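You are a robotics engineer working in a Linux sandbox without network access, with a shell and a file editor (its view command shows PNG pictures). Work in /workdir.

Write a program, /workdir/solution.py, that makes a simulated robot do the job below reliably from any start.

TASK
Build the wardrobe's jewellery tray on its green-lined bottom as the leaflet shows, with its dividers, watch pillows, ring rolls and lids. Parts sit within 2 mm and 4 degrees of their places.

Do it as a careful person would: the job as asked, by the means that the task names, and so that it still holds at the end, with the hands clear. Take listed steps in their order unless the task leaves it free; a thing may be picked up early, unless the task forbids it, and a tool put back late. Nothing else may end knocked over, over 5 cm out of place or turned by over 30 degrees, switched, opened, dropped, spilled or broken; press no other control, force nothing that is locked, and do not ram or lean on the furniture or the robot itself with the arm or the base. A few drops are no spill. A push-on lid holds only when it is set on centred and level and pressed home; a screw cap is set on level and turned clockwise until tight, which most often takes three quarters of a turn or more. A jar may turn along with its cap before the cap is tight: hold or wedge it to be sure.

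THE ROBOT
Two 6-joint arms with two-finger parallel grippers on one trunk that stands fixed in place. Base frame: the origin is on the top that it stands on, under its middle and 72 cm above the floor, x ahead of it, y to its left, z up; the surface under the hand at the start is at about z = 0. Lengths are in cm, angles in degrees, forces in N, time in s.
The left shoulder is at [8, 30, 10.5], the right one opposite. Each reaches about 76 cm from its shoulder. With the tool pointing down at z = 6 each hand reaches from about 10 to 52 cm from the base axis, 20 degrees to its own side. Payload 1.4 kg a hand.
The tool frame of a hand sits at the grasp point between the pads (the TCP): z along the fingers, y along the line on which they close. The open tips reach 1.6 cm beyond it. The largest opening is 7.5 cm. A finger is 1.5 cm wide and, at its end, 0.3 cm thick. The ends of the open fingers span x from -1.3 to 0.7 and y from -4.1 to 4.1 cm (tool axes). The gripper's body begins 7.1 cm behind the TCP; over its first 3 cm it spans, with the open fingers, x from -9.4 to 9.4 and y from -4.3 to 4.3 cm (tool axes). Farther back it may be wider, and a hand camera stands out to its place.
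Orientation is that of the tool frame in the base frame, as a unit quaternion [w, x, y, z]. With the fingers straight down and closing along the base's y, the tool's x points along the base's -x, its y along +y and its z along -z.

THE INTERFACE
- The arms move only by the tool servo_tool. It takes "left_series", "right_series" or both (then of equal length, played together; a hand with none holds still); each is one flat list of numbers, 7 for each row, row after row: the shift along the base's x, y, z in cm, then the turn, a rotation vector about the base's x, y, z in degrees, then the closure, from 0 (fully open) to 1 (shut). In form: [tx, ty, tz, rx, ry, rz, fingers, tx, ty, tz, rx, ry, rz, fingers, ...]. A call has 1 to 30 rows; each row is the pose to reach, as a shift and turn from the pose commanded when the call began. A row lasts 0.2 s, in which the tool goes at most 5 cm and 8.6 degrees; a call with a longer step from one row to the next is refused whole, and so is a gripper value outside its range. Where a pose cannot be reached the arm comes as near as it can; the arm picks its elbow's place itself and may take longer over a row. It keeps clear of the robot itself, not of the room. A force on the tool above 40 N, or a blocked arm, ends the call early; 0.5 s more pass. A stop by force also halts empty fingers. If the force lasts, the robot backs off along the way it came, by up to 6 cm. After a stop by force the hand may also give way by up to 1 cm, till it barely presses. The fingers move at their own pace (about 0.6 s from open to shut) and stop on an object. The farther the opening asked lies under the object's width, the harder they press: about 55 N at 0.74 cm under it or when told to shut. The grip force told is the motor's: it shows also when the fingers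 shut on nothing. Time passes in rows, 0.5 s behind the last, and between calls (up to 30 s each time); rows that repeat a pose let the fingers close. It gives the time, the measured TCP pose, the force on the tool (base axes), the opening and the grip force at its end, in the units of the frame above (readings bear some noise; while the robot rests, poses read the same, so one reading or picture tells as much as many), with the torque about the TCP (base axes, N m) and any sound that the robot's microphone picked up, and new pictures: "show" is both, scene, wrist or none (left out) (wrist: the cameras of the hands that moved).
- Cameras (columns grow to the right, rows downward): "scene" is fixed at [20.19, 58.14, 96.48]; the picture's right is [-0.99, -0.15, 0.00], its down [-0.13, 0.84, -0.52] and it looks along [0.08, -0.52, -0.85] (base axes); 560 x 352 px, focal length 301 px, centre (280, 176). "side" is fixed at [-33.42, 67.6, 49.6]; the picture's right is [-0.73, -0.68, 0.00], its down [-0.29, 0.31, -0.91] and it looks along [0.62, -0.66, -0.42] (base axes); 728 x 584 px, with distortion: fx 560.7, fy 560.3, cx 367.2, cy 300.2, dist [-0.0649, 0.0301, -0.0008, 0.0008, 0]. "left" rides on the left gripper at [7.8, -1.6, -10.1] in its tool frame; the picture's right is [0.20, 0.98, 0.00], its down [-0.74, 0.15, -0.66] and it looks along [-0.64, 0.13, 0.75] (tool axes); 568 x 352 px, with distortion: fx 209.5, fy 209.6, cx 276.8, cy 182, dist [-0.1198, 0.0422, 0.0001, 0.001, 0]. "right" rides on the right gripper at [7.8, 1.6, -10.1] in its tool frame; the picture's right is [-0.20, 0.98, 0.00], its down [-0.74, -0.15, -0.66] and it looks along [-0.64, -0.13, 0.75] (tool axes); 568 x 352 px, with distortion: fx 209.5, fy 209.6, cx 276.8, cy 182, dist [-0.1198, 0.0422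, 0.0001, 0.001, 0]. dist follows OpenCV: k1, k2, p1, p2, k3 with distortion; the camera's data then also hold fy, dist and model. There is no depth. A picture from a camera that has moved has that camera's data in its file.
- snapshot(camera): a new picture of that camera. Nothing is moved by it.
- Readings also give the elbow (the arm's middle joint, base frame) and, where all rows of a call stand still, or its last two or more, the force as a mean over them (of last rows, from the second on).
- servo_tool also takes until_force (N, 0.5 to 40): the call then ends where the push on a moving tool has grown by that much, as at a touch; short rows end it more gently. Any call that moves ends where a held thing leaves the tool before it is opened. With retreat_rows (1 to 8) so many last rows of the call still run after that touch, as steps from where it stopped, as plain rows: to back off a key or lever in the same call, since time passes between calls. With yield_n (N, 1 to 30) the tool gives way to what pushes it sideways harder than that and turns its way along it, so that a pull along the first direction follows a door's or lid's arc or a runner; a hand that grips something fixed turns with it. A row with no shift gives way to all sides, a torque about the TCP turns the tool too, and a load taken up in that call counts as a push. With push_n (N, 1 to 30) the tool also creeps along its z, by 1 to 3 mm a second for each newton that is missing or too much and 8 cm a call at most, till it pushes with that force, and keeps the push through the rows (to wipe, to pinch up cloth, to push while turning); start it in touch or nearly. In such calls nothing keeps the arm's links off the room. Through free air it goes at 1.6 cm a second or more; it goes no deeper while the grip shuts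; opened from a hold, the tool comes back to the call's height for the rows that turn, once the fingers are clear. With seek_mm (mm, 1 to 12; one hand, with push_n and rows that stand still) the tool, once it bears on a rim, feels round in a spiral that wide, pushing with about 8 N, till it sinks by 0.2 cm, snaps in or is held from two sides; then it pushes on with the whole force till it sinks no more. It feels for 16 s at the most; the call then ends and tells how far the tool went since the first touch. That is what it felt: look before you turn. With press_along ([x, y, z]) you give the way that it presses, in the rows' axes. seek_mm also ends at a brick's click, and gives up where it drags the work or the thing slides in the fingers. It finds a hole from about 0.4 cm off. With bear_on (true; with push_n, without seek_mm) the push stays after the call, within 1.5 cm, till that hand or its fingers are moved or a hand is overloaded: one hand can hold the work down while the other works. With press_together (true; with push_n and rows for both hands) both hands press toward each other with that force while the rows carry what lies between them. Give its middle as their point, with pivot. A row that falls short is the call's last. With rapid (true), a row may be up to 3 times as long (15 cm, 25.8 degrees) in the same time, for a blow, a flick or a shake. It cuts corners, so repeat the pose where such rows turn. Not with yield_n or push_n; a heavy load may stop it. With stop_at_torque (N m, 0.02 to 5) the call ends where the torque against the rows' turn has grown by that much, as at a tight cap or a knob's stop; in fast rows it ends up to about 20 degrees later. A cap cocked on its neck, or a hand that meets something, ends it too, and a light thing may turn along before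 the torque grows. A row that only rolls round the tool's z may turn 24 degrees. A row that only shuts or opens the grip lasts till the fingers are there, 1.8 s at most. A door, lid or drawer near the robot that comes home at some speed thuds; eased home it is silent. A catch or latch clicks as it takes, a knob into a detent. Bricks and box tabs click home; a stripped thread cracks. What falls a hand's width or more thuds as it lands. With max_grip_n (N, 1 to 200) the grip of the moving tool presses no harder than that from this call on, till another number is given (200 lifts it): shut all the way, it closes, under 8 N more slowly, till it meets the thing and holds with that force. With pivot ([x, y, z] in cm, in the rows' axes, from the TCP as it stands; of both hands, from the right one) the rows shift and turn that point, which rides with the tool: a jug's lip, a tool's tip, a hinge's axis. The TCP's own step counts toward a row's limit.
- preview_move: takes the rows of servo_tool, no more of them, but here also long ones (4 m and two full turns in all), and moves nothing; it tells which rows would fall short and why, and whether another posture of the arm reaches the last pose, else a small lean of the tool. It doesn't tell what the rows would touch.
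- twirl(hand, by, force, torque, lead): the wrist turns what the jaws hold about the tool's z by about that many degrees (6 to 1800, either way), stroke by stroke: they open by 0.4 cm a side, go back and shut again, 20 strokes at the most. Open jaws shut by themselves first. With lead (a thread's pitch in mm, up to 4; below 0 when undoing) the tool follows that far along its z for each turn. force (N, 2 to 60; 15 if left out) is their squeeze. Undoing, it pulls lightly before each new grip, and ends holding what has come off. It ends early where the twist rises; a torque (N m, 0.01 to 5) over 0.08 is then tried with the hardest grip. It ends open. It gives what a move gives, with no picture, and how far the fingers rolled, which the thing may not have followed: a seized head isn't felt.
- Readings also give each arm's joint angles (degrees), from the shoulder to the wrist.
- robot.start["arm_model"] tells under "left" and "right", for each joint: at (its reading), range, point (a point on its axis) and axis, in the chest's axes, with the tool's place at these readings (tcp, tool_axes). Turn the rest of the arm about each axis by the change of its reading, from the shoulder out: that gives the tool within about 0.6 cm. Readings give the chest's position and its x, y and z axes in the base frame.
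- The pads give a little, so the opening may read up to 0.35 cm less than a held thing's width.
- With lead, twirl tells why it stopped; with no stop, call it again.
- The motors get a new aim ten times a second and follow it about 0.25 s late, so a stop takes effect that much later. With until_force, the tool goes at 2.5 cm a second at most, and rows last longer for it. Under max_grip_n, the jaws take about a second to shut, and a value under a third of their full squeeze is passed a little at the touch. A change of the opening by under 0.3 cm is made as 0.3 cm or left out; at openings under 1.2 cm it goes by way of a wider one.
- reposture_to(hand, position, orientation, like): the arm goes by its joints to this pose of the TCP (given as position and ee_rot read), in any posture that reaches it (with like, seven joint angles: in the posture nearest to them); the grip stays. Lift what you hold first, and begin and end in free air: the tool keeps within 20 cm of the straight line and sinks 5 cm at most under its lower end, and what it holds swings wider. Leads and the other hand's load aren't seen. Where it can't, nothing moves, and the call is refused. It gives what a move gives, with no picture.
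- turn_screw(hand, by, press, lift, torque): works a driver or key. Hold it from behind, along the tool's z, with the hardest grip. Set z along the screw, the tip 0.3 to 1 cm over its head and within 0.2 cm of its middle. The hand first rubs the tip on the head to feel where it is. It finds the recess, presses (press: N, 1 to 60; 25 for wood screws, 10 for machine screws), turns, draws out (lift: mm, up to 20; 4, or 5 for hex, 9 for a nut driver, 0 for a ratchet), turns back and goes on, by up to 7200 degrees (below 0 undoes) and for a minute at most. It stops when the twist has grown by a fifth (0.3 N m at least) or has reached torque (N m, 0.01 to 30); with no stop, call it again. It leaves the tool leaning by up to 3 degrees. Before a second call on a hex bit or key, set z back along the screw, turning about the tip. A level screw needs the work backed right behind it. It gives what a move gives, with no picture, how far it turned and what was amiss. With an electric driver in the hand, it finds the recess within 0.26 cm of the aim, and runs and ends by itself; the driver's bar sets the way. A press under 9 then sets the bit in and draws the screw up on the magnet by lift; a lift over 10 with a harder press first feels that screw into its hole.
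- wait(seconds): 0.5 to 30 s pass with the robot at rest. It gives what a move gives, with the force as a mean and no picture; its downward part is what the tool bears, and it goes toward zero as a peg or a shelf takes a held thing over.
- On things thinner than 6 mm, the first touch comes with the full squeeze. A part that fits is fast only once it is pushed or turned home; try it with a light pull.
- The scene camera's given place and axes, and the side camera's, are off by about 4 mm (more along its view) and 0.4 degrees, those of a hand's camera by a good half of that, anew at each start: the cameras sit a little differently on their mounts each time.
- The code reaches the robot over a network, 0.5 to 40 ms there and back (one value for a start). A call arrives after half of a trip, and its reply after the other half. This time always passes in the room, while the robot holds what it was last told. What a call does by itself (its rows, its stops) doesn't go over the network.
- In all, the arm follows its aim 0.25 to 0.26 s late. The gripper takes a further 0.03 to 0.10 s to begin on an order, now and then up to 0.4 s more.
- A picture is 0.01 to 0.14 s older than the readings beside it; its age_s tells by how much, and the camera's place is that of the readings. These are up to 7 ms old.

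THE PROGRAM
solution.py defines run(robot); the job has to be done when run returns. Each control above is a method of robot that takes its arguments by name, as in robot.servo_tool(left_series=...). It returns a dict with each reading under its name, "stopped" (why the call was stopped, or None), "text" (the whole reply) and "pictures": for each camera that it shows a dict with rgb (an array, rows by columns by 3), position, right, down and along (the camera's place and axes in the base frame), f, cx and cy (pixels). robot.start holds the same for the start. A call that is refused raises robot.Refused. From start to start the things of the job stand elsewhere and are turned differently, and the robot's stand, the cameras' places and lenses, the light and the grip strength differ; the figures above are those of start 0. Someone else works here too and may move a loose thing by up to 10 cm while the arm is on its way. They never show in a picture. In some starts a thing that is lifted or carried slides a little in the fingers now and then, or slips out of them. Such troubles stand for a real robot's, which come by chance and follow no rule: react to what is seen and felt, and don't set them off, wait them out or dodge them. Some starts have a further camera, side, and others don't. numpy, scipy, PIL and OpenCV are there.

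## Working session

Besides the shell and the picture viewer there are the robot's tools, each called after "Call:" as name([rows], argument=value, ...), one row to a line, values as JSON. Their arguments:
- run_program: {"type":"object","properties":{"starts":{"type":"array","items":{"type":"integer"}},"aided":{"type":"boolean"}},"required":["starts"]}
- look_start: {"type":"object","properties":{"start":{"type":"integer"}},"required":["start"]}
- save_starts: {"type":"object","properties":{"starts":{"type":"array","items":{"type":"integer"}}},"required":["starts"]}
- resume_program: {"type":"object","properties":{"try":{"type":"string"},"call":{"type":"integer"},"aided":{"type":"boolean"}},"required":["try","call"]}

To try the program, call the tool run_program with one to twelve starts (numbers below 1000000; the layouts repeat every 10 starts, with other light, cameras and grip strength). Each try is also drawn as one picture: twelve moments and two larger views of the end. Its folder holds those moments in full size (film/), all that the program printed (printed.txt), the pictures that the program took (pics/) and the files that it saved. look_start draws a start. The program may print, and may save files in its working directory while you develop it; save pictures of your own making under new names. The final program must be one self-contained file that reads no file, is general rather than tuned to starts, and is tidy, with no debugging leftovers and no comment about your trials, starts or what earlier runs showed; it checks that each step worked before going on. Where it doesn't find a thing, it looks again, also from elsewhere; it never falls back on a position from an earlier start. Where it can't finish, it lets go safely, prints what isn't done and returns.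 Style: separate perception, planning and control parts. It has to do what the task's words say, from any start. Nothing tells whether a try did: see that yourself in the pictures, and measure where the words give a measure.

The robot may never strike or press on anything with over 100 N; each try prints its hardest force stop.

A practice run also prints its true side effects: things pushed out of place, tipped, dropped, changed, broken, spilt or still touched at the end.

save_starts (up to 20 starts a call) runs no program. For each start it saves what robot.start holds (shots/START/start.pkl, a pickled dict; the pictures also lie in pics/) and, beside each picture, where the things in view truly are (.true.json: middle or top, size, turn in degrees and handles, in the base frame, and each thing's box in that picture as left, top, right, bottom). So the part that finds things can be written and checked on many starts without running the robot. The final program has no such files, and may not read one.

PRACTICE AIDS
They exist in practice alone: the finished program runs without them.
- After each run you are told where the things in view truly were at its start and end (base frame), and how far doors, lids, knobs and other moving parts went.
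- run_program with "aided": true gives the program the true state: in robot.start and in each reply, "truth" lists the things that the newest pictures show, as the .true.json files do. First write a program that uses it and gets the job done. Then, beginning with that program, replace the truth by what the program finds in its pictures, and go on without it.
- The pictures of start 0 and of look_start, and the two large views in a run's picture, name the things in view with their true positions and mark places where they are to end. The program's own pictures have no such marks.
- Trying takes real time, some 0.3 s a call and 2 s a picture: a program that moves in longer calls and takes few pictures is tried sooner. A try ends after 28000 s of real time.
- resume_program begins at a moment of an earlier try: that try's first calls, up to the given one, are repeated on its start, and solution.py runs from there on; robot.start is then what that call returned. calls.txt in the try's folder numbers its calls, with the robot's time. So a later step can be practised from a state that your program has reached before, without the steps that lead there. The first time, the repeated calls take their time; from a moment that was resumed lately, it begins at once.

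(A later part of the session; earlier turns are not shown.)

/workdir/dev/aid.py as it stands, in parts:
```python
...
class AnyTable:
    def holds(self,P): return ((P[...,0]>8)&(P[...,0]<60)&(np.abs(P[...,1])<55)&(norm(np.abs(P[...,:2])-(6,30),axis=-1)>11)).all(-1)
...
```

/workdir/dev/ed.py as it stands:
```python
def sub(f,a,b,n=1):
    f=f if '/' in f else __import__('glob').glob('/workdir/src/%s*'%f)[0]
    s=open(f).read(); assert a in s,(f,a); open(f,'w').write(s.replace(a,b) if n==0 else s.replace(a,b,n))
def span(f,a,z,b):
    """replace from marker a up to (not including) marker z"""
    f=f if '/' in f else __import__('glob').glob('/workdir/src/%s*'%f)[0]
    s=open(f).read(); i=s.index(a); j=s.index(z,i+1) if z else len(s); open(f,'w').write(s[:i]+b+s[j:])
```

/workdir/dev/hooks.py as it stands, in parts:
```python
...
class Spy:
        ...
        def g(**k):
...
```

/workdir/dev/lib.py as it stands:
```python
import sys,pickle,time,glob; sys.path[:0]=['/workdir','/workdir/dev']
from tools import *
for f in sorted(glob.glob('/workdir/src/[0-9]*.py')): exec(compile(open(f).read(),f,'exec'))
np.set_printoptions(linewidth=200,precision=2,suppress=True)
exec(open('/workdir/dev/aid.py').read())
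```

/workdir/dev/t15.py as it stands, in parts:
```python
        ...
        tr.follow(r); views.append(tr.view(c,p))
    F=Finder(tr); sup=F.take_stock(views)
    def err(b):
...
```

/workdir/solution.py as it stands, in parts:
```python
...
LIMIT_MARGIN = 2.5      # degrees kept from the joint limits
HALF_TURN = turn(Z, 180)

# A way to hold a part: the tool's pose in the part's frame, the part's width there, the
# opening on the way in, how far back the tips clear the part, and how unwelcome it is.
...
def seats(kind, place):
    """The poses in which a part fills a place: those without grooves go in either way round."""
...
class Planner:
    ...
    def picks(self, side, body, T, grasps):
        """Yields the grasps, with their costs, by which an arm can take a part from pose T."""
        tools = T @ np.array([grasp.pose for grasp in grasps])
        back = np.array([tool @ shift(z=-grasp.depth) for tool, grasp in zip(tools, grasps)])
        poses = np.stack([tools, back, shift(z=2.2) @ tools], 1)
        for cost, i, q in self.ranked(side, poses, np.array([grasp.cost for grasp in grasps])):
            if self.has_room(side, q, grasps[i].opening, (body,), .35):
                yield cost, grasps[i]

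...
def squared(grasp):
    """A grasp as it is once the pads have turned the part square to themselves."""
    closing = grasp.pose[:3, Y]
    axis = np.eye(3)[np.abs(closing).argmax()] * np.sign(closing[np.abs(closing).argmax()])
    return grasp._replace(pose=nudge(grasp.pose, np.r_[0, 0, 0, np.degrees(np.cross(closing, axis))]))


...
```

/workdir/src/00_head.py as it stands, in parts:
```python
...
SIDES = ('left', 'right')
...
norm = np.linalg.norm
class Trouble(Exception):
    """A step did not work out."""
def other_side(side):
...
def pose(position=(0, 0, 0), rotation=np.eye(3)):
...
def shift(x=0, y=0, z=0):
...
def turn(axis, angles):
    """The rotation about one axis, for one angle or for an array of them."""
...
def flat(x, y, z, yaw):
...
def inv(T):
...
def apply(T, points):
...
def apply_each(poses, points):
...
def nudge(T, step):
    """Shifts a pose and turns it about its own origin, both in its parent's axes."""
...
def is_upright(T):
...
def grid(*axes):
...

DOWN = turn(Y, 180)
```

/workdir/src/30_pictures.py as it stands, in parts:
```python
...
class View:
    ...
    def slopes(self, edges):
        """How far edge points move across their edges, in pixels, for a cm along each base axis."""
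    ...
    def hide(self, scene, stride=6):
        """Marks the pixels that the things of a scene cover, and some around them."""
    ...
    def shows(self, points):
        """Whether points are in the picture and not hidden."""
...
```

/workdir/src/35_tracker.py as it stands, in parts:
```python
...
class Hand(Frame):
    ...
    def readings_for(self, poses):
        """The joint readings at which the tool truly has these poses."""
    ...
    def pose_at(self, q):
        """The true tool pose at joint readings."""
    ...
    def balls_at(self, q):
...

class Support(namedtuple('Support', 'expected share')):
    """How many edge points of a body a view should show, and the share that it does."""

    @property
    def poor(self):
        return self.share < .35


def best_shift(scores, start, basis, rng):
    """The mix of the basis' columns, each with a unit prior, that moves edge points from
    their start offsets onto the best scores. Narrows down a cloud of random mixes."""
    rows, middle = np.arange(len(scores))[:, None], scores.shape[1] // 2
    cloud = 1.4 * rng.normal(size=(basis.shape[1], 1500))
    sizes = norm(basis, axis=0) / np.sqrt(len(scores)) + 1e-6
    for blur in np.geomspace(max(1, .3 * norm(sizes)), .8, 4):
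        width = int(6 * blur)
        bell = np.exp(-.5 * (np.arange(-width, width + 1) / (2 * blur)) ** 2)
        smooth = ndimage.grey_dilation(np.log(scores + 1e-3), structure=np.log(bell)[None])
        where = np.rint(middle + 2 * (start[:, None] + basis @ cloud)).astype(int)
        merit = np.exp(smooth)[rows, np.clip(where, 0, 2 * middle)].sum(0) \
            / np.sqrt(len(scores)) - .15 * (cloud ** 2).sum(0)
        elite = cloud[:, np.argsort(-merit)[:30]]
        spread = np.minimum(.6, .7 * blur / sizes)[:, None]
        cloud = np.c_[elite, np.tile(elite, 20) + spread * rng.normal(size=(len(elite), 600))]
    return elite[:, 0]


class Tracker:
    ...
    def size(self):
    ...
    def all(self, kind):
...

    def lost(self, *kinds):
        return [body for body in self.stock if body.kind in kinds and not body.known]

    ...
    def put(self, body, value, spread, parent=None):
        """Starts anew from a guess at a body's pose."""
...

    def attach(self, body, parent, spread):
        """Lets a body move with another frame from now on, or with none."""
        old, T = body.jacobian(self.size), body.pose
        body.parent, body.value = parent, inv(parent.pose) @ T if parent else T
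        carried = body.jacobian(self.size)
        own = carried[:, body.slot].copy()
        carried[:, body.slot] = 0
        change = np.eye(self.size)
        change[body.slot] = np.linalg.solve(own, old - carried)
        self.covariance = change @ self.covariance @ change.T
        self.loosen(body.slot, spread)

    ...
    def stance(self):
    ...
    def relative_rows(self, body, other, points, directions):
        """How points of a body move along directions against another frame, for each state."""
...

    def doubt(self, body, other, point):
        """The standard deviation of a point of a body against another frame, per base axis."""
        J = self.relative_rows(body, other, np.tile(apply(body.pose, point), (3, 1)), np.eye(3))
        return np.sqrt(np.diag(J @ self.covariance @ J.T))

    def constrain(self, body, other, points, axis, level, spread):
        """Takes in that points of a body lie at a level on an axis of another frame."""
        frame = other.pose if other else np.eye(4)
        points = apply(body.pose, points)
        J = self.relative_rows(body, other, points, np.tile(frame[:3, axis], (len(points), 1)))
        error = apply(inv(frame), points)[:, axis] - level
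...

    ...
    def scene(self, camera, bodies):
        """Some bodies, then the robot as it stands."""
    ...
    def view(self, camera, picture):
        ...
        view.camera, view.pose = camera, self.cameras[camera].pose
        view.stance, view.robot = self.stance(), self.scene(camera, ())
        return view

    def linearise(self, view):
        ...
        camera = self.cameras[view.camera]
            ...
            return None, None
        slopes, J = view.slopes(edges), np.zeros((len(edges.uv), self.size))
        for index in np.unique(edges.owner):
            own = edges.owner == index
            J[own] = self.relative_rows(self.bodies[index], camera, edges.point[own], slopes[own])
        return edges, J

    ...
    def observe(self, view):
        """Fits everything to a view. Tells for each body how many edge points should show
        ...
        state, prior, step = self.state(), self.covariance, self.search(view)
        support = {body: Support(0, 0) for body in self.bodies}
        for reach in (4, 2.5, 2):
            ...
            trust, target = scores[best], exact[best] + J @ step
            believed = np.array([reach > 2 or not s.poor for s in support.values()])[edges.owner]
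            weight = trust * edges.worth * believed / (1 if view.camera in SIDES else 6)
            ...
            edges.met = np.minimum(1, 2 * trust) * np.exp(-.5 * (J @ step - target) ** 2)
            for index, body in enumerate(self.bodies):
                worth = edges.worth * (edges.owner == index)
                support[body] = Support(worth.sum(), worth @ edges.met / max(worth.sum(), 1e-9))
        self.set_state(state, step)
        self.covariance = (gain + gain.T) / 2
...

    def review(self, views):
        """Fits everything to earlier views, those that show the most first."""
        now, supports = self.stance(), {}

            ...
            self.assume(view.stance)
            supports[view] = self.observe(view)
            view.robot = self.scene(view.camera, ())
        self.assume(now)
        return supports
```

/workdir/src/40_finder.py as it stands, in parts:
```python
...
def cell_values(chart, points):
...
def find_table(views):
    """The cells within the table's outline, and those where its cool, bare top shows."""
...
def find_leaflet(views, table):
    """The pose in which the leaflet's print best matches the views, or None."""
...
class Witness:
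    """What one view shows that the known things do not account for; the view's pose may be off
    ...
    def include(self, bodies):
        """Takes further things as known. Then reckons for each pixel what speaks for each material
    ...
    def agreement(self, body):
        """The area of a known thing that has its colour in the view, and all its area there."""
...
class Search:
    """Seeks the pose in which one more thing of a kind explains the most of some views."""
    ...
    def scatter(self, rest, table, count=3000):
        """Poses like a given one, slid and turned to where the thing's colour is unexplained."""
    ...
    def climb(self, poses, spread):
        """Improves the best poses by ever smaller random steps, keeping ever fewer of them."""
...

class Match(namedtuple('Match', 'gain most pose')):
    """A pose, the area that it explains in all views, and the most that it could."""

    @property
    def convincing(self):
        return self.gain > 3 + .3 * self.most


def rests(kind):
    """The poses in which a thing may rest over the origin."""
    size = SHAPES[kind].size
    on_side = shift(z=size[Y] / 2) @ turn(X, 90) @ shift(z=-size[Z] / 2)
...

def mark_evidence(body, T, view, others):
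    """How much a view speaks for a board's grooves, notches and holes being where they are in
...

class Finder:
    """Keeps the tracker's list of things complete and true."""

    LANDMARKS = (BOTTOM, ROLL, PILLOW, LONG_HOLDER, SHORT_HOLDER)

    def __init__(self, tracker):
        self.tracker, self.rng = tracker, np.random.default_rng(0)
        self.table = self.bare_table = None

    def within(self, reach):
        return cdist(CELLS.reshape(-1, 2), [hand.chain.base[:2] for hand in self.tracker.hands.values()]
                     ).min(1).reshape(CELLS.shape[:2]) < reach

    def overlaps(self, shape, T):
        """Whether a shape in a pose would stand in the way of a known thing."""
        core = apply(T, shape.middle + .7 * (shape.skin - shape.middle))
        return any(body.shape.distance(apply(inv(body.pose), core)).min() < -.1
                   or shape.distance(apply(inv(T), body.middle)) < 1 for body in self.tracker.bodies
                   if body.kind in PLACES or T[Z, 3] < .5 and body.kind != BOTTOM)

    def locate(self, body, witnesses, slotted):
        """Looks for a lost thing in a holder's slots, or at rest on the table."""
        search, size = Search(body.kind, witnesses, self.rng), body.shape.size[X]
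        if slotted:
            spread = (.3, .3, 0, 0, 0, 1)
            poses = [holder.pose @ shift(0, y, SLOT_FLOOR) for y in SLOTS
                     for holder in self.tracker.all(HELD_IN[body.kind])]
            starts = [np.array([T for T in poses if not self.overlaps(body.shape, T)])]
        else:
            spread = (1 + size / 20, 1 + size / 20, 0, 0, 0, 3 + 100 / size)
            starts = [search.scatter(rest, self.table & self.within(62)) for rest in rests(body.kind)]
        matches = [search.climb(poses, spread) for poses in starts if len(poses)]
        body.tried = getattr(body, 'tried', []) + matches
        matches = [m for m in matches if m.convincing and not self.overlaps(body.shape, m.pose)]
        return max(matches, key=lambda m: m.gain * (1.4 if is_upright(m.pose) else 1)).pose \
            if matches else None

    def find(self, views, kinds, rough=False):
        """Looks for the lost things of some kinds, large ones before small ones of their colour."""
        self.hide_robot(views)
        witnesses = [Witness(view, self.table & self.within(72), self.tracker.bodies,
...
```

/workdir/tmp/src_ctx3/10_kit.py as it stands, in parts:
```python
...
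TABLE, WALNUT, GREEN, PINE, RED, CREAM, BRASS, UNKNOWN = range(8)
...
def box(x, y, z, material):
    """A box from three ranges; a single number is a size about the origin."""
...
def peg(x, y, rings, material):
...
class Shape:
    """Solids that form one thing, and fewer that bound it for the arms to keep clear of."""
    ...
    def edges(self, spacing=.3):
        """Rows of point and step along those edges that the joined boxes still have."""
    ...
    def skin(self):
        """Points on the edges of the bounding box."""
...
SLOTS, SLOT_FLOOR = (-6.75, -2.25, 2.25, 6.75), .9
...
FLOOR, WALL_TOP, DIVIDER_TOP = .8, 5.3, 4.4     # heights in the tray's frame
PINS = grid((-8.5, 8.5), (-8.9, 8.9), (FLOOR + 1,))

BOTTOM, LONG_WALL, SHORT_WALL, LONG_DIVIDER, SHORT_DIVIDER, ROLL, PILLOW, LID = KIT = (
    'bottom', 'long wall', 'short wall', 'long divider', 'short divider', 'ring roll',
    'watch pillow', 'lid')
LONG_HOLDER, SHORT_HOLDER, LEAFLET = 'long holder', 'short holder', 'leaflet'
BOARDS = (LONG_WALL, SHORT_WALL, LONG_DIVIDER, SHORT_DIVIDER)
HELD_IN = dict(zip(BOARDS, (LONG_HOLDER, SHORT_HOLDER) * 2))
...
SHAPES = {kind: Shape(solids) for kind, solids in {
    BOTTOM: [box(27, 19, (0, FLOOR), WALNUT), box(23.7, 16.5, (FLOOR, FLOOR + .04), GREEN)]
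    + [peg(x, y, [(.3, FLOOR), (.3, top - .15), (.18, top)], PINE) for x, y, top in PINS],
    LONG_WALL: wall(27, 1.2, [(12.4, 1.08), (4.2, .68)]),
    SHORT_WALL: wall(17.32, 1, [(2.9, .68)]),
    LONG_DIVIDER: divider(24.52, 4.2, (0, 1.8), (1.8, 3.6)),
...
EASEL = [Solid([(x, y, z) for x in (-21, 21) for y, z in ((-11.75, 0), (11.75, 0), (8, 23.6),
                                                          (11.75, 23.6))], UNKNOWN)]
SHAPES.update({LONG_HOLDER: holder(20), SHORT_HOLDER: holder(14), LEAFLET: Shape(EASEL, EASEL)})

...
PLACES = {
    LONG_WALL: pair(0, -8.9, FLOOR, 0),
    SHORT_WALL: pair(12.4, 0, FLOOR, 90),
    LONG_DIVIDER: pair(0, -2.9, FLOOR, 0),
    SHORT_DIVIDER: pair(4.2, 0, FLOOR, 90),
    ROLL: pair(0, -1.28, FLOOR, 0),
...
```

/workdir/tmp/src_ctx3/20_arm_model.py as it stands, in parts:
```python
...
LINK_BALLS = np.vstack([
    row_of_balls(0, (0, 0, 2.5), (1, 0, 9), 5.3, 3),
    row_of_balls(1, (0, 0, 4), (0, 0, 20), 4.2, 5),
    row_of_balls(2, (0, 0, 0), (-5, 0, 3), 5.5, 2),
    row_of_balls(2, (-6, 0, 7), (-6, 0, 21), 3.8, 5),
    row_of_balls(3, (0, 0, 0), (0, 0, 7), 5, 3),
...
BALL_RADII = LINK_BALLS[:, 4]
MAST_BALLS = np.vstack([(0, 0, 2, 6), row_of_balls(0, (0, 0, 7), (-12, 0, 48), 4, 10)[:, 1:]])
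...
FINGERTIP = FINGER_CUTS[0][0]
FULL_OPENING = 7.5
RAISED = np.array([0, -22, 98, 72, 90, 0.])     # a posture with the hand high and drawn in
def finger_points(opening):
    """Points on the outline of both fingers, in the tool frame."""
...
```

```bash
cd /workdir && python - <<'EOF'
exec(open('dev/ed.py').read())
# ---- kit
sub('10','''    BOTTOM: [box(27, 19, (0, FLOOR), WALNUT), box(23.7, 16.5, (FLOOR, FLOOR + .04), GREEN)]
    + [peg(x, y, [(.3, FLOOR), (.3, top - .15), (.18, top)], PINE) for x, y, top in PINS],
''','')
sub('10',"SHAPES.update({LONG_HOLDER: holder(20), SHORT_HOLDER: holder(14), LEAFLET: Shape(EASEL, EASEL)})","SHAPES.update({BOTTOM: lined_bottom(), LONG_HOLDER: holder(20), SHORT_HOLDER: holder(14),\n               LEAFLET: Shape(EASEL, EASEL)})")
sub('10',"BOTTOM, LONG_WALL, SHORT_WALL, LONG_DIVIDER",'''
def lined_bottom():
    plate, lining = box(27, 19, (0, FLOOR), WALNUT), box(23.7, 16.5, (FLOOR, FLOOR + .04), GREEN)
    pins = [peg(x, y, [(.3, FLOOR), (.3, top - .15), (.18, top)], PINE) for x, y, top in PINS]
    return Shape([plate, lining] + pins,
                 bounds=[plate] + [box(*zip(pin.low, pin.high), PINE) for pin in pins])


BOTTOM, LONG_WALL, SHORT_WALL, LONG_DIVIDER''')
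sub('00',"DOWN = turn(Y, 180)","HALF_TURN = turn(Z, 180)")
# ---- tracker
span('35','class Support(','def best_shift','''class Support(namedtuple('Support', 'expected share expected_along share_along')):
    """How many edge points of a body a view should show and the share that it does; and the
    same for those points that tell where it is along its length."""

    @property
    def poor(self):
        return self.share < .35 or self.expected_along > 8 and self.share_along < .2


def support_of(edges, index, axis):
    worth = edges.worth * (edges.owner == index)
    along = worth * ((edges.slopes @ axis) ** 2 > .3 * (edges.slopes ** 2).sum(1))
    return Support(*[v for w in (worth, along) for v in (w.sum(), w @ edges.met / (w.sum() + 1e-9))])


''')
sub('35',"slopes, J = view.slopes(edges), np.zeros((len(edges.uv), self.size))","edges.slopes, J = view.slopes(edges), np.zeros((len(edges.uv), self.size))")
sub('35',"""        for index in np.unique(edges.owner):
            own = edges.owner == index
            J[own] = self.relative_rows(self.bodies[index], camera, edges.point[own], slopes[own])
""","""        for index, body in enumerate(self.bodies):
            if (own := edges.owner == index).any():
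                J[own] = self.relative_rows(body, camera, edges.point[own], edges.slopes[own])
""")
sub('35',"Support(0, 0) for","Support(0, 0, 0, 0) for")
sub('35',"reach > 2 or not s.poor for","reach > 2 or s.share > .35 for")
sub('35',"""            for index, body in enumerate(self.bodies):
                worth = edges.worth * (edges.owner == index)
                support[body] = Support(worth.sum(), worth @ edges.met / max(worth.sum(), 1e-9))
""","""            support = {body: support_of(edges, index, body.pose[:3, X])
                       for index, body in enumerate(self.bodies)}
""")
sub('35','''    def attach(self''','''    def lose(self, body):
        """Takes a body as gone from where it was."""
        body.value, body.parent, body.place, body.known = body.pose, None, None, False

    def attach(self''')
sub('35','''    def lost(self''','''    @property
    def tray(self):
        return next(body for body in self.stock if body.kind == BOTTOM)

    def held_by(self, side):
        return next((body for body in self.bodies if body.parent is self.hands[side]), None)

    def lost(self''')
span('35','    def doubt(','    def constrain(','')
# ---- finder
span('40','class Match(','def rests(','''# A pose, the area that it explains in all views, and the most that it could.
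Match = namedtuple('Match', 'gain most pose')


''')
span('40','class Finder',None,'''class Finder:
    """Keeps the tracker's list of things complete and true."""

    LANDMARKS = (BOTTOM, ROLL, PILLOW, LONG_HOLDER, SHORT_HOLDER)
    IN_SLOT, AT_REST, ANYHOW = range(3)

    def __init__(self, tracker):
        self.tracker, self.rng = tracker, np.random.default_rng(0)
        self.table = self.bare_table = None

    def within(self, reach):
        """The table's cells that are no farther than this from an arm's base."""
        return self.table & np.any([norm(CELLS - hand.chain.base[:2], axis=2) < reach
                                    for hand in self.tracker.hands.values()], 0)

    def witnesses(self, views, rough=False):
        return [Witness(view, self.within(72), self.tracker.bodies,
                        14 if rough and view.camera in SIDES else 2) for view in views]

    def overlaps(self, shape, T):
        """Whether a shape in a pose would stand in the way of a known thing."""
        core = apply(T, shape.middle + .7 * (shape.skin - shape.middle))
        return core[:, Z].min() < -.4 or any(
            body.shape.distance(apply(inv(body.pose), core)).min() < -.25
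            or body.kind in PLACES and shape.distance(apply(inv(T), body.middle)) < .3
            for body in self.tracker.bodies)

    def starts(self, search, how):
        """Groups of poses from which to seek a thing, and how far to stray from them."""
        kind, length = search.kind, search.shape.size[X]
        if how == self.IN_SLOT:
            poses = [holder.pose @ shift(0, y, SLOT_FLOOR) for y in SLOTS
                     for holder in self.tracker.all(HELD_IN[kind])]
            free = [T for T in poses if not self.overlaps(search.shape, T)]
            return [np.array(free)], (.3, .3, 0, 0, 0, 1)
        slide, swing = 1 + length / 20, 3 + 100 / length
        if how == self.AT_REST:
            return [search.scatter(rest, self.within(62)) for rest in rests(kind)], \\
                (slide, slide, 0, 0, 0, swing)
        tumbled = rests(kind) + [shift(z=2) @ turn(X, 160)] * (kind == LID)
        return [search.scatter(shift(z=z) @ rest, self.within(62)) for rest in tumbled
                for z in (1, 3, 5)], (slide, slide, 1, 2 * swing, 2 * swing, swing)

    def locate(self, kind, witnesses, how):
        """The best convincing match for one more thing of a kind, or None."""
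        search = Search(kind, witnesses, self.rng)
        least = 2 if how == self.IN_SLOT else .25 * search.shape.size.prod() / search.shape.size.min()
        groups, spread = self.starts(search, how)
        matches = [search.climb(poses, spread) for poses in groups if len(poses)]
        self.tried = matches
        matches = [m for m in matches if m.gain > max(least, .4 * m.most)
                   and not self.overlaps(search.shape, m.pose)]
        return max(matches, key=lambda m: m.gain * (1.1 if is_upright(m.pose) else 1), default=None)

    def find(self, views, kinds, rough=False, tumbled=False):
        """Looks for the lost things of some kinds: boards in their slots first, where they hide
        each other, and large things before small ones of their colour."""
        witnesses = self.witnesses(views, rough)
        for kind, how in 2 * [(kind, self.IN_SLOT) for kind in kinds[::-1] if kind in BOARDS] \\
                + [(kind, self.AT_REST) for kind in kinds]:
            for body in self.tracker.lost(kind):
                match, uneven = self.locate(kind, witnesses, how), .2 if kind == BOTTOM else .03
                body.tried = self.tried
                if tumbled and how == self.AT_REST and kind in PLACES:
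                    other = self.locate(kind, witnesses, self.ANYHOW)
                    body.tried = body.tried + self.tried
                    if other and (not match or other.gain > 1.2 * match.gain):
                        match, uneven = other, .6
                if not match:
                    break
                doubt = 1 if rough else .4
                self.tracker.put(body, like_before(body, match.pose), (
                    doubt, doubt, uneven, 5 * uneven, 5 * uneven, doubt * (3 + 50 / body.shape.size[X])))
                for witness in witnesses:
                    witness.include([body])

    def turn_right(self, body, views):
        """Turns a board's model to the way round that its marks have shown so far. Tells whether
        that is another way than before."""
        ways, others = ways_round(body.shape), [b for b in self.tracker.bodies if b is not body]
        body.evidence += [sum(mark_evidence(body, body.pose @ way, view, others) for view in views)
                          for way in ways]
        best = body.evidence[:2 if body.kind == SHORT_WALL or is_upright(body.pose) else 4].argmax()
        body.value, body.evidence = body.value @ ways[best], body.evidence[np.arange(4) ^ best]
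        return best > 0

    def glance(self, views):
        """Finds the table and the leaflet on it."""
        self.table, self.bare_table = find_table(views)
        if (T := find_leaflet(views, self.table)) is not None:
            self.tracker.put(next(b for b in self.tracker.stock if b.kind == LEAFLET), T, np.zeros(6))

    def first_look(self, views):
        """Finds some landmarks roughly, sets the cameras right by them, and does so again."""
        for rough in (True, False):
            for body in self.tracker.bodies:
                if body.kind != LEAFLET:
                    self.tracker.lose(body)
            self.glance(views)
            self.find(views, self.LANDMARKS, rough)
            self.tracker.review(views)

    def drop_absent(self, views):
        """Loses the things whose colours do not show where they should."""
        self.tracker.review(views)
        witnesses = self.witnesses(views)
        for body in self.tracker.bodies:
            agreeing, area = sum(witness.agreement(body) for witness in witnesses)
            body.agreement = agreeing, area
            if body.kind != LEAFLET and not isinstance(body.parent, Hand) \\
                    and agreeing < (.5 if body.parent else .8) * area - 2:
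                self.tracker.lose(body)

    def take_stock(self, views, tumbled=False):
        """Looks for all things that are lost."""
        lost = [body for body in self.tracker.lost(*BOARDS)]
        self.find(views, self.LANDMARKS + (LID,) + BOARDS, tumbled=tumbled)
        self.tracker.review(views)
        for body in lost:
            if body.known:
                self.turn_right(body, views)
''')
sub('40','def mark_evidence','''def ways_round(shape):
    """The four half turns, or none, that leave a thing's outline as it is."""
    about = pose(shape.middle)
    return [np.eye(4)] + [about @ turn(axis, 180) @ inv(about) for axis in (Z, X, Y)]


def like_before(body, T):
    """Of the poses that look like T, the one that is upright and heads as the body did."""
    ways = ways_round(body.shape)[:4 if body.kind in (*BOARDS, ROLL, PILLOW) else 2]
    return max((T @ way for way in ways), key=lambda W: 9 * W[Z, Z] + W[:3, X] @ body.value[:3, X])


def mark_evidence''')
sub('35',"        view.stance, view.robot = self.stance(), self.scene(camera, ())\n","        view.stance, view.robot = self.stance(), self.scene(camera, ())\n        view.hide(view.robot)\n")
sub('35',"            view.robot = self.scene(view.camera, ())\n","            view.robot = self.scene(view.camera, ())\n            view.hide(view.robot)\n")
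sub('35',"now, supports = self.stance(), {}","now = self.stance()")
sub('35',"supports[view] = self.observe(view)","self.observe(view)")
sub('35',"        return supports\n","")
sub('dev/t15.py',"sup=F.take_stock(views)","F.first_look(views); F.take_stock(views); F.first=[]")
EOF
cat > src/50_planner.py <<'EOF'


# ======================================================================================
# Planning: clear postures and paths
# ======================================================================================

LIMIT_MARGIN = 2.5      # degrees kept from the joint limits
CRUISING_HEIGHT = 8     # above all things that may have come to lie on the table unseen


class Planner:
    """Finds postures and paths that are clear, on the tracker's picture of the room."""

    def __init__(self, tracker):
        self.tracker, self.rng = tracker, np.random.default_rng(0)

    def distance(self, points, skip=()):
        """How far points are from the nearest thing that no hand holds."""
        least = np.full(points.shape[:-1], 99.)
        low, high = points.reshape(-1, 3).min(0), points.reshape(-1, 3).max(0)
        for body in self.tracker.bodies:
            if body not in skip and not isinstance(body.parent, Hand):
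                middle = body.middle
                if norm(middle - middle.clip(low, high)) < norm(body.shape.size) / 2 + 9:
                    least = np.minimum(least, body.shape.distance(apply(inv(body.pose), points)))
        return least

    def balls(self, side, q, opening, load=None):
        """Centres and radii of all that moves with an arm; load is the points of a held part."""
        hand = self.tracker.hands[side]
        points = finger_points(opening) if load is None else np.vstack([finger_points(opening), load])
        return np.concatenate([hand.balls_at(q), apply_each(hand.pose_at(q), points)], -2), \
            np.r_[BALL_RADII, np.zeros(len(points))]

    def load_of(self, side):
        body = self.tracker.held_by(side)
        return apply(body.value, body.shape.skin) if body else None

    def partner_of(self, side):
        """The balls of the other arm, as it stands."""
        other = self.tracker.hands[other_side(side)]
        return np.c_[self.balls(other.side, other.joints, other.opening, self.load_of(other.side))]

    def gaps(self, side, q, opening, load=None, skip=(), partner=np.zeros((0, 4))):
        """For each posture: how far the arm is from things, how far its fingers and load are,
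        how high all that is over the table, and how far it is from the rest of the robot."""
        centres, radii = self.balls(side, q, opening, load)
        stand, hand, arm = (LINK_BALLS[:, 0] < 2).sum(), (LINK_BALLS[:, 0] < 6).sum(), len(BALL_RADII)
        room = self.distance(centres[:, stand:], skip) - radii[stand:]
        own = norm(centres[:, hand:, None] - centres[:, None, :stand], axis=3) \
            - radii[hand:, None] - radii[:stand]
        fixed = np.vstack([MAST_BALLS, partner])
        others = (cdist(centres.reshape(-1, 3), fixed[:, :3]) - fixed[:, 3]).min(1)
        others = others.reshape(len(q), -1) - radii
        return np.c_[room[:, :arm - stand].min(1), room[:, arm - stand:].min(1),
                     (centres[..., Z] - radii)[:, stand:].min(1),
                     np.minimum(own.min((1, 2)), others.min(1))]

    def present_gaps(self, side, q):
        return self.gaps(side, q, self.tracker.hands[side].opening, self.load_of(side), (),
                         self.partner_of(side))

    def reach(self, side, poses):
        """The joint readings for tool poses, and their margins from the limits."""
        hand = self.tracker.hands[side]
        q = hand.readings_for(np.asarray(poses))
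        return q, hand.chain.margin(q)

    def first_reached(self, side, poses):
        """The first of some tool poses that an arm reaches, or else the last."""
        return poses[np.r_[self.reach(side, poses[:-1])[1] > LIMIT_MARGIN, True].argmax()]

    def highest(self, side, T, heights):
        """The tool pose raised by the first of these heights that the arm reaches."""
        return self.first_reached(side, [shift(z=height) @ T for height in (*heights, 0)])

    def ranked(self, side, poses, costs, least=LIMIT_MARGIN + .5):
        """Of candidates with some tool poses each: (cost, index, postures) of those that the arm
        reaches, the most comfortable first."""
        if not len(poses):
            return []
        q, margin = self.reach(side, poses)
        margin = margin.min(1)
        costs = costs + 8 / np.maximum(margin, 1) + np.abs(q[:, 0, 4] - 90) / 60
        return [(costs[i], i, q[i]) for i in np.argsort(costs) if margin[i] > least]

    def path(self, side, goal):
        """Postures from the present one to the goal: the shortest clear way of many tried."""
        hand = self.tracker.hands[side]
        start, ways = hand.joints, [np.array([hand.joints, goal])]
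        for wildness in np.linspace(.1, 1, 260):
            shares = np.sort(self.rng.uniform(-.1, 1.1, self.rng.integers(1, 4)).clip(0, 1))
            stops = start + np.outer(shares, goal - start)
            stops += self.rng.uniform(0, 1) * (RAISED - stops) * (0, 1, 1, 1, 1, 0)
            stops += wildness * self.rng.normal(size=stops.shape) * (12, 10, 12, 12, 6, 35)
            if hand.chain.margin(stops).min() > LIMIT_MARGIN:
                ways.append(np.vstack([start, stops, goal]))
        ends = self.present_gaps(side, ways[0])

        def lack(q, gone):
            """The greatest share by which a way misses the gaps wanted, which grow from its ends."""
            from_ends = np.minimum(ends[0] + gone / 12, ends[1] + (gone[-1] - gone) / 12) - .2
            wanted = np.minimum((3, 3, CRUISING_HEIGHT, 3), from_ends)
            return ((wanted - self.present_gaps(side, q)) / np.maximum(wanted, .5)).max()

        best, least = None, .7
        for way in sorted(ways, key=lambda w: norm(np.diff(w.T).T * (1, 1, 1, .6, .6, .4), axis=1).sum()):
            q = np.vstack([np.linspace(a, b, 2 + int(np.abs(b - a).max() / 2))[1:]
                           for a, b in zip(way, way[1:])])
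            gone = np.cumsum(np.abs(np.diff(np.vstack([start, q]), axis=0)).max(1))[:, None]
            few = slice((len(q) - 1) % 4, None, 4)
            if lack(q[few], gone[few]) < least and (missing := lack(q, gone)) < least:
                best, least = q, missing
            if least <= .05:
                break
        if best is None:
            raise Trouble(f'there is no clear way for the {side} arm')
        return best

    def rest(self, side):
        """A posture in which an arm is out of the other's way."""
        outward = -1 if side == 'left' else 1
        q = np.array([RAISED + (outward * azimuth, 0, 0, 0, 0, 0) for azimuth in (60, 75, 45, 90)])
        return q[np.argmax(np.minimum(self.gaps(side, q, FULL_OPENING).min(1), 5))]

    def viewpoint(self, side, target, radius, lowest, unlike=()):
        """A posture, with the fingers above a height, from which a hand's camera sees the
        surroundings of a point closely and steeply, and not from where it has before."""
        hand, lens = self.tracker.hands[side], self.tracker.lenses[side]
        azimuth = np.degrees(np.arctan2(*(target - hand.chain.base)[1::-1]))
        q = self.rng.uniform((-45 - azimuth, -45, 40, 55, 30, -112),
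                             (45 - azimuth, 50, 135, 84, 150, 112), (5000, 6))
        tools = hand.pose_at(q)
        fine = (tools[:, Z, 3] > lowest) & (hand.chain.margin(q) > LIMIT_MARGIN)
        q, cameras = q[fine], tools[fine] @ self.tracker.cameras[side].value
        points = target + radius * grid(*[np.linspace(-1, 1, 4)] * 2, (0,))
        rays = cameras[:, None, :3, 3] - points
        merit = (lens.shows(apply_each(inv(cameras), points)) * rays[..., Z] ** 2
                 / norm(rays, axis=2) ** 3).mean(1)
        for place in unlike:
            merit *= np.minimum(1, norm(cameras[:, :3, 3] - place, axis=1) / 20)
        q = q[np.argsort(-merit / (1 + np.abs(q - hand.joints).sum(1) / 2000))[:60]]
        return q[np.argmax(np.minimum(self.present_gaps(side, q).min(1), 4))]
EOF
cat > src/55_route.py <<'EOF'


# ======================================================================================
# Planning: how a part gets to its place
# ======================================================================================

# A way to hold a part: the tool's pose in the part's frame, the part's width there, the
# opening on the way in, how far back the tips clear the part, its use and how unwelcome it is.
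Grasp = namedtuple('Grasp', 'pose width opening depth use cost')
FIT, STAND, PASS = 'fit', 'stand', 'pass'       # the most that can be done with a part so held

# What to do next with a held part: FIT it in a seat, STAND it at a pose on the table, or PASS
# it at a pose in the air to the other hand, which takes it with a grasp.
Step = namedtuple('Step', 'action pose grasp', defaults=[None])

# Where a board is held to be fitted: so that the hand's camera sees the end that goes in first.
FITTING_OFFSETS = {LONG_WALL: (6.4, 8.5), SHORT_WALL: (1.6, 4), LONG_DIVIDER: (6.2, 8.5),
                   SHORT_DIVIDER: (1.3, 0, 5.6)}

# How far above its place a part first meets the tray, and how far above it is let go.
ENTRY = {LONG_WALL: 1, SHORT_WALL: 4.5, LONG_DIVIDER: 4.5, SHORT_DIVIDER: 4.5,
         ROLL: 3.6, PILLOW: 4.5, LID: 1.3}
RELEASE = {ROLL: 2.2, PILLOW: 1.9}


def face_grasps(kind, face, width, bite, use, offsets, yaws=(0, 180), leans=(0,)):
    """Grasps whose tips reach so far past a face, which is a pose with its z outward. The
    offsets along the face come with their costs."""
    grasps, hand = [], LINK_BALLS[LINK_BALLS[:, 0] == 6]
    opening = min(width + (2 if kind in RELEASE else 2.4), FULL_OPENING)
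    for yaw, (offset, cost), lean, tilt in itertools.product(
            yaws, offsets, leans, (0, -10, 10, -20, 20, -30, 30, -40)):
        T = face @ turn(Z, yaw) @ shift(offset, 0, -bite) @ turn(X, lean) \
            @ shift(z=FINGERTIP * (bite > 1)) @ turn(Y, tilt) @ shift(z=FINGERTIP * (bite <= 1)) \
            @ turn(X, 180)
        if (SHAPES[kind].distance(apply(T, hand[:, 1:4])) > hand[:, 4] + .4).all():
            grasps.append(Grasp(T, width, opening, bite + .9, use,
                                cost + abs(tilt) / 12 + abs(lean) / 3 + .3 * (yaw % 90 > 0)))
    return grasps


@cache
def top_grasps(kind, use):
    """Grasps from above, to fit a part or to stand it elsewhere."""
    length, width, height = SHAPES[kind].size
    top, leans = shift(z=height), (0,) if use == FIT else (0, -8, 8, -16, 16)
    if kind == LID:
        return face_grasps(kind, top, 1.2, 1.4, use, [(0, 0)], range(0, 360, 30), leans)
    if kind in RELEASE:
        return face_grasps(kind, top, width, 1.7 if kind == ROLL else 1.95, use, [(0, 0)], leans=leans)
    offsets = [(x, .8 * i) for i, x in enumerate(FITTING_OFFSETS[kind])] if use == FIT else \
        [(x, abs(x) / 6) for x in (0, 1.5, -1.5, 6.2, -6.2, 10.5, -10.5) if abs(x) < length / 2 - 2]
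    return face_grasps(kind, top, width, 2.05, use, offsets, leans=leans)


@cache
def tumbled_grasps(kind):
    """Grasps on a part that lies on its side or on its top."""
    length, width, height = SHAPES[kind].size
    offsets = [(x, abs(abs(x) - 4.5) / 6) for x in (0, 2, -2, 4.5, -4.5, 8, -8) if abs(x) < length / 2 - 1]
    grasps = face_grasps(kind, turn(X, 180), width, .95 if kind == LID else 2, PASS, offsets)
    for angle in (90, -90) * (kind != LID):
        side = shift(z=height / 2) @ turn(X, angle) @ shift(z=width / 2)
        grasps += face_grasps(kind, side, height, min(width - .12, 1.9), PASS, offsets)
    return grasps


def squared(grasp):
    """A grasp as it is once the pads have turned the part square to themselves."""
    closing = grasp.pose[:3, Y]
    axis = np.eye(3)[np.abs(closing).argmax()] * np.sign(closing[np.abs(closing).argmax()])
    return grasp._replace(pose=nudge(grasp.pose, np.r_[0, 0, 0, np.degrees(np.cross(closing, axis))]))


def visits(T, grasp):
    """The tool's poses in taking a part from poses T: on it, drawn back, and lifting it."""
    tool = T @ grasp.pose
    return np.stack([tool, tool @ shift(z=-grasp.depth), shift(z=2.2) @ tool], -3)


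class Route:
    """Plans how parts of one kind get to some places in the tray."""

    def __init__(self, planner, bare_table, kind, places, least=LIMIT_MARGIN + .5):
        self.planner, self.tracker, self.bare_table = planner, planner.tracker, bare_table
        self.kind, self.shape, self.least = kind, SHAPES[kind], least
        self.seats = [place @ way for place in places
                      for way in [np.eye(4), HALF_TURN][:1 if kind in (LONG_WALL, SHORT_WALL) else 2]]

    def fittings(self, side, grasps):
        """Yields (grasp, seat) for the grasps with which an arm can fill a place, each costed for
        that too, the best first."""
        heights, done = (RELEASE.get(self.kind, 0), ENTRY[self.kind] + 1.3), set()
        parts = np.array([[self.tracker.tray.pose @ shift(z=h) @ seat for h in heights]
                          for seat in self.seats])
        tools = np.concatenate([parts @ grasp.pose for grasp in grasps])
        costs = np.repeat([grasp.cost for grasp in grasps], len(parts))
        for cost, i, q in self.planner.ranked(side, tools, costs, self.least):
            grasp, seat = divmod(i, len(parts))
            if grasp not in done and (self.planner.gaps(side, q, grasps[grasp].width + .8)
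                                      > (.8, -.4 if self.kind in RELEASE else .1, 0, 1)).all():
                done.add(grasp)
                yield grasps[grasp]._replace(cost=cost), self.seats[seat]

    def is_open(self):
        """Whether an arm reaches one of the places."""
        return any(next(self.fittings(side, top_grasps(self.kind, FIT)), None) for side in SIDES)

    @cached_property
    def fitting(self):
        return {side: [grasp for grasp, _ in self.fittings(side, top_grasps(self.kind, FIT))]
                for side in SIDES}

    def picks(self, side, body, T, grasps, room=.3):
        """Yields the grasps, with their costs, by which an arm can take a part from pose T."""
        grasps = [grasp for grasp in grasps if (T @ grasp.pose)[Z, Z] < -.5]
        tools = np.array([visits(T, grasp) for grasp in grasps])
        for cost, i, q in self.planner.ranked(side, tools, np.array([grasp.cost for grasp in grasps])):
            if (self.planner.gaps(side, q, grasps[i].opening, skip=(body,)) > (.8, room, -.6, 1)).all():
                yield grasps[i]._replace(cost=cost)

    def pick(self, bodies, whim=0):
        """The best (side, part, grasp) to start with, or None. A whim varies the choice."""
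        def options(grasps_of, room):
            found = [(grasp.cost + whim * self.planner.rng.random(), side, body, grasp)
                     for body in bodies for side in SIDES for grasp in
                     itertools.islice(self.picks(side, body, body.pose, grasps_of(side, body), room), 5)]
            return [option[1:] for option in sorted(found, key=lambda option: option[0])]

        def any_grasps(_, body):
            grasps = top_grasps(self.kind, STAND) + tumbled_grasps(self.kind)
            in_slot = self.kind in BOARDS and body.pose[Z, 3] > .5
            return [g for g in grasps if not in_slot or abs(g.pose[Z, Y]) < .1 or g.use == PASS]

        for room in (.3, -.1):
            for option in options(lambda side, _: self.fitting[side], room):
                return option
            for side, body, grasp in options(any_grasps, room):
                if self.next_step(side, body, squared(grasp)):
                    return side, body, grasp
        return None

    def next_step(self, side, body, grasp, passes=2):
        """What brings a part that is held with a grasp nearer to its place, or None."""
        if grasp.use == FIT:
            for _, seat in self.fittings(side, [grasp]):
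                return Step(FIT, seat)
        if grasp.use != PASS and (spot := self.spot(side, body, grasp)) is not None:
            return Step(STAND, spot)
        taker = other_side(side)
        for grasps in (self.fitting[taker], top_grasps(self.kind, STAND)) if passes else ():
            for offer, taken in itertools.islice(self.hand_overs(side, body, grasp, grasps), 3):
                if self.next_step(taker, body, taken, passes - 1):
                    return Step(PASS, offer, taken)
        return None

    def free_spots(self, body):
        """Poses on the bare table that are clear of other things, and how clear each is."""
        x, y, yaw = np.random.default_rng(0).uniform((4, -60, -180), (58, 60, 180), (6000, 3)).T
        spots = turn(Z, yaw)
        spots[:, :2, 3] = np.c_[x, y]
        outline = apply_each(spots, self.shape.skin[self.shape.skin[:, Z] < .01])
        on_table = cell_values(self.bare_table, outline).all(1)
        room = self.planner.distance(outline[on_table] + (0, 0, .4), (body,)).min(1)
        return spots[on_table][room > 1.5], room[room > 1.5]

    def spot(self, side, body, grasp, anywhere=False):
        """Where an arm can stand a part so that it can be taken again to be fitted, or None."""
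        spots, room = self.free_spots(body)
        costs = np.full(len(spots), 0. if anywhere else np.inf)
        for taker in SIDES:
            for other in self.fitting[taker][:24]:
                margin = self.planner.reach(taker, shift(z=3) @ spots @ other.pose)[1]
                costs = np.minimum(costs, np.where(margin > 6, other.cost + 12 / margin.clip(1), np.inf))
        spots, costs = spots[np.isfinite(costs)], (costs + 6 / np.minimum(room, 6))[np.isfinite(costs)]
        for _, i, q in self.planner.ranked(side, visits(spots, grasp), costs)[:40]:
            if (self.planner.gaps(side, q, grasp.opening, skip=(body,)) > (1.2, .8, -.6, 1.5)).all() and (
                    anywhere or any(next(self.picks(taker, body, spots[i], self.fitting[taker], .8), None)
                                    for taker in SIDES)):
                return spots[i]
        return None

    def hand_overs(self, side, body, grasp, grasps):
        """Yields (pose, grasp) for where an arm can offer a part, and how the other can take it."""
        taker, planner = other_side(side), self.planner
        grasps = [g for g in grasps if abs(g.pose[Z, Y]) < .1 and (
            self.kind == LID or abs(g.pose[X, 3] - grasp.pose[X, 3]) > min(5.5, self.shape.size[X] / 4))]
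        offers = np.array([flat(x, y, z, yaw) @ turn(X, roll) @ turn(Y, pitch)
                           for x, y, z, yaw, roll, pitch in np.random.default_rng(0).uniform(
                               (18, -14, 11, -180, -100, -20), (40, 14, 24, 180, 100, 20), (3000, 6))])

        def both_ends(T):
            return np.stack([T, T @ shift(z=-5)], -3)

        given = planner.ranked(side, both_ends(offers @ grasp.pose), 0, 8)[:150] if grasps else []
        options = [(cost + more, i, q, k, q2) for cost, i, q in given for more, k, q2 in planner.ranked(
            taker, both_ends(offers[i] @ np.array([g.pose for g in grasps])),
            np.array([g.cost for g in grasps]), 8)[:8]]
        done = set()
        for _, i, q, k, q2 in sorted(options, key=lambda option: option[0])[:400]:
            giver = np.vstack([np.c_[planner.balls(side, posture, grasp.opening)] for posture in q])
            arm = apply(inv(offers[i]), self.tracker.hands[taker].balls_at(q2[0]))
            if k not in done and (self.shape.distance(arm) - BALL_RADII).min() > .4 \
                    and planner.gaps(taker, q2, grasps[k].opening, None, (body,), giver).min() > 1.5 \
                    and planner.gaps(side, q, grasp.opening, apply(inv(grasp.pose), self.shape.skin),
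                                     (body,)).min() > 3:
                done.add(k)
                yield offers[i], grasps[k]


def plan_pull(planner, table, jobs):
    """How to pull the tray by a fitted wall until the places of some (kind, place) are all well
    within reach: (side, wall, grasp, the shift of the tray), or None."""
    tracker, tray = planner.tracker, planner.tracker.tray
    home, parts = tray.value, [body for body in tracker.bodies if tray in (body, body.parent)]
    for step in sorted(grid(np.arange(-16, 9, 1.5), np.arange(-15, 16, 1.5), (0,)), key=norm)[1:]:
        swept = apply(home, tray.shape.skin) + np.linspace(.2, 1, 5)[:, None, None] * step
        if planner.distance(swept, parts).min() < .8 or not cell_values(table, swept).all():
            continue
        tray.value = pose(step) @ home
        blocked = next((i for i, (kind, place) in enumerate(jobs)
                        if not Route(planner, None, kind, [place], 9).is_open()), None)
        tray.value = home
        if blocked is not None:
            jobs = [jobs[blocked]] + jobs[:blocked] + jobs[blocked + 1:]
            continue
        options = []
        for wall, side in itertools.product(parts, SIDES):
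            grasps = top_grasps(wall.kind, STAND) if wall.kind in (LONG_WALL, SHORT_WALL) else []
            grasps = [g._replace(cost=g.cost + norm(np.cross((wall.pose @ g.pose - home)[:3, 3], step)[Z])
                                 / norm(step)) for g in grasps if abs(g.pose[Z, Y]) < .1
                      and planner.reach(side, pose(1.2 * step) @ wall.pose @ g.pose)[1] > 5]
            picks = Route(planner, None, wall.kind, []).picks(side, wall, wall.pose, grasps)
            options += [(side, wall, grasp, step) for grasp in itertools.islice(picks, 1)]
        if options:
            return min(options, key=lambda option: option[2].cost)
    return None
EOF
(python dev/t15.py 40 46 47 > tmp/o1 2>&1 &  python dev/t15.py 45 48 49 > tmp/o2 2>&1; wait; cat tmp/o1 tmp/o2 | grep -v "^   first" | cut -c1-420)
```

```text
40 47s first 0 lwa 159/0.8|95/0.3(0.7,0,z-0.9) lwa 154/0.7|24/0.1(1.2,0,z-1.0) LOST:swa 100/0.8|20/0.1 LOST:swa  LOST:ldi 33/0.8|11/0.7 LOST:ldi  sdi 31/0.7|16/0.6(73.8,81,z-0.9) LOST:sdi 13/0.6|9/0.5 rro 55/0.8|47/0.6 rro 53/0.8|40/0.5 wpi 167/0.9|126/0.7 wpi 86/0.8|66/0.7 lli 146/0.9 lli 109/0.8 bbo 1007/0.9 lho 809/0.7 sho 538/0.7 lle 
46 47s first 0 lwa 157/0.9|166/0.9(1.3,0,z-0.9) lwa 128/0.9|168/0.9(0.5,179,z-0.0) swa 69/0.6|85/0.6(88.9,40,z-2.7) LOST:swa 75/0.7|34/0.3 ldi 67/0.6|119/0.6(92.3,66,z-2.4) LOST:ldi 29/0.3|35/0.3 LOST:sdi 25/0.3|31/0.3 LOST:sdi  rro 84/0.9|80/0.8 rro 82/0.8|73/0.7 wpi 124/0.8|105/0.8 wpi 123/0.9|106/0.8 lli 221/0.9 lli 137/0.9 bbo 1569/0.9 lho 510/0.7 sho 406/0.8 lle 
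47 54s first 0 lwa 260/0.9|-20/-0.1 lwa 247/0.8|-87/-0.3(0.4,0,z-0.9) LOST:swa 157/0.8|-48/-0.2 LOST:swa  LOST:ldi 47/0.9|14/0.6 LOST:ldi  sdi 34/0.4|23/0.6(64.2,86,z-2.4) LOST:sdi 33/0.4|13/0.6 rro 89/0.8|75/0.6 rro 67/0.8|61/0.7 wpi 189/0.9|139/0.7 wpi 136/0.9|91/0.6 lli 237/0.8 lli 198/0.8 bbo 1526/0.9 lho 887/0.9 sho 443/0.6 lle 
45 69s first 0 lwa 356/0.9|166/0.4 lwa 220/0.8|-25/-0.1(0.8,0,z-0.9) LOST:swa 97/0.8|-61/-0.4 LOST:swa  ldi 76/0.6|107/0.6(93.9,86,z-2.4) ldi 64/0.7|22/0.7 sdi 60/0.9|21/0.6(63.1,61,z-0.9) sdi 25/0.7|21/0.6(27.1,18,z-2.4) rro 77/0.8|60/0.5 rro 69/0.8|55/0.6 wpi 164/0.8|133/0.7 wpi 118/0.8|74/0.5 lli 114/0.7 lli 112/0.7 bbo 1799/0.9 lho 997/0.8 sho 391/0.6 lle (0.7,4,z0.0)
48 50s first 0 lwa 254/0.9|110/0.4 lwa 223/0.9|110/0.4 LOST:swa 106/0.8|-11/-0.1 LOST:swa  ldi 45/0.5|76/0.5(95.3,82,z-2.4) ldi 43/0.5|52/0.4(96.2,81,z-2.4) sdi 34/0.9|30/0.6(67.4,84,z-0.9) sdi 34/0.5|30/0.5(93.0,0,z-0.9) rro 95/0.8|76/0.6(0.7,0,z0.0) rro 91/0.8|77/0.6(0.8,0,z-0.0) wpi 116/0.9|101/0.8 wpi 92/0.8|81/0.7(0.2,10,z0.0) lli 191/0.8(0.7,0,z0.0) lli 162/0.8 bbo 1476/0.9 lho 926/1.0 sho 405/0.6(0.7,0,z-0.0) 
49 45s first 0 lwa 173/0.8|107/0.7(0.8,0,z-0.9) lwa 117/0.9|106/0.7 LOST:swa 173/0.9|56/0.4 LOST:swa  LOST:ldi 37/0.3|64/0.4 LOST:ldi  sdi 35/0.3|51/0.4(98.0,11,z-2.4) LOST:sdi 32/0.4|34/0.3 rro 116/0.8|97/0.6 rro 110/0.8|93/0.6 wpi 146/0.8|122/0.7 wpi 142/0.9|115/0.8 lli 222/0.9 lli 206/0.9 bbo 1573/0.9 lho 791/0.9 sho 624/0.7 lle (0.8,3,z0.0)
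```

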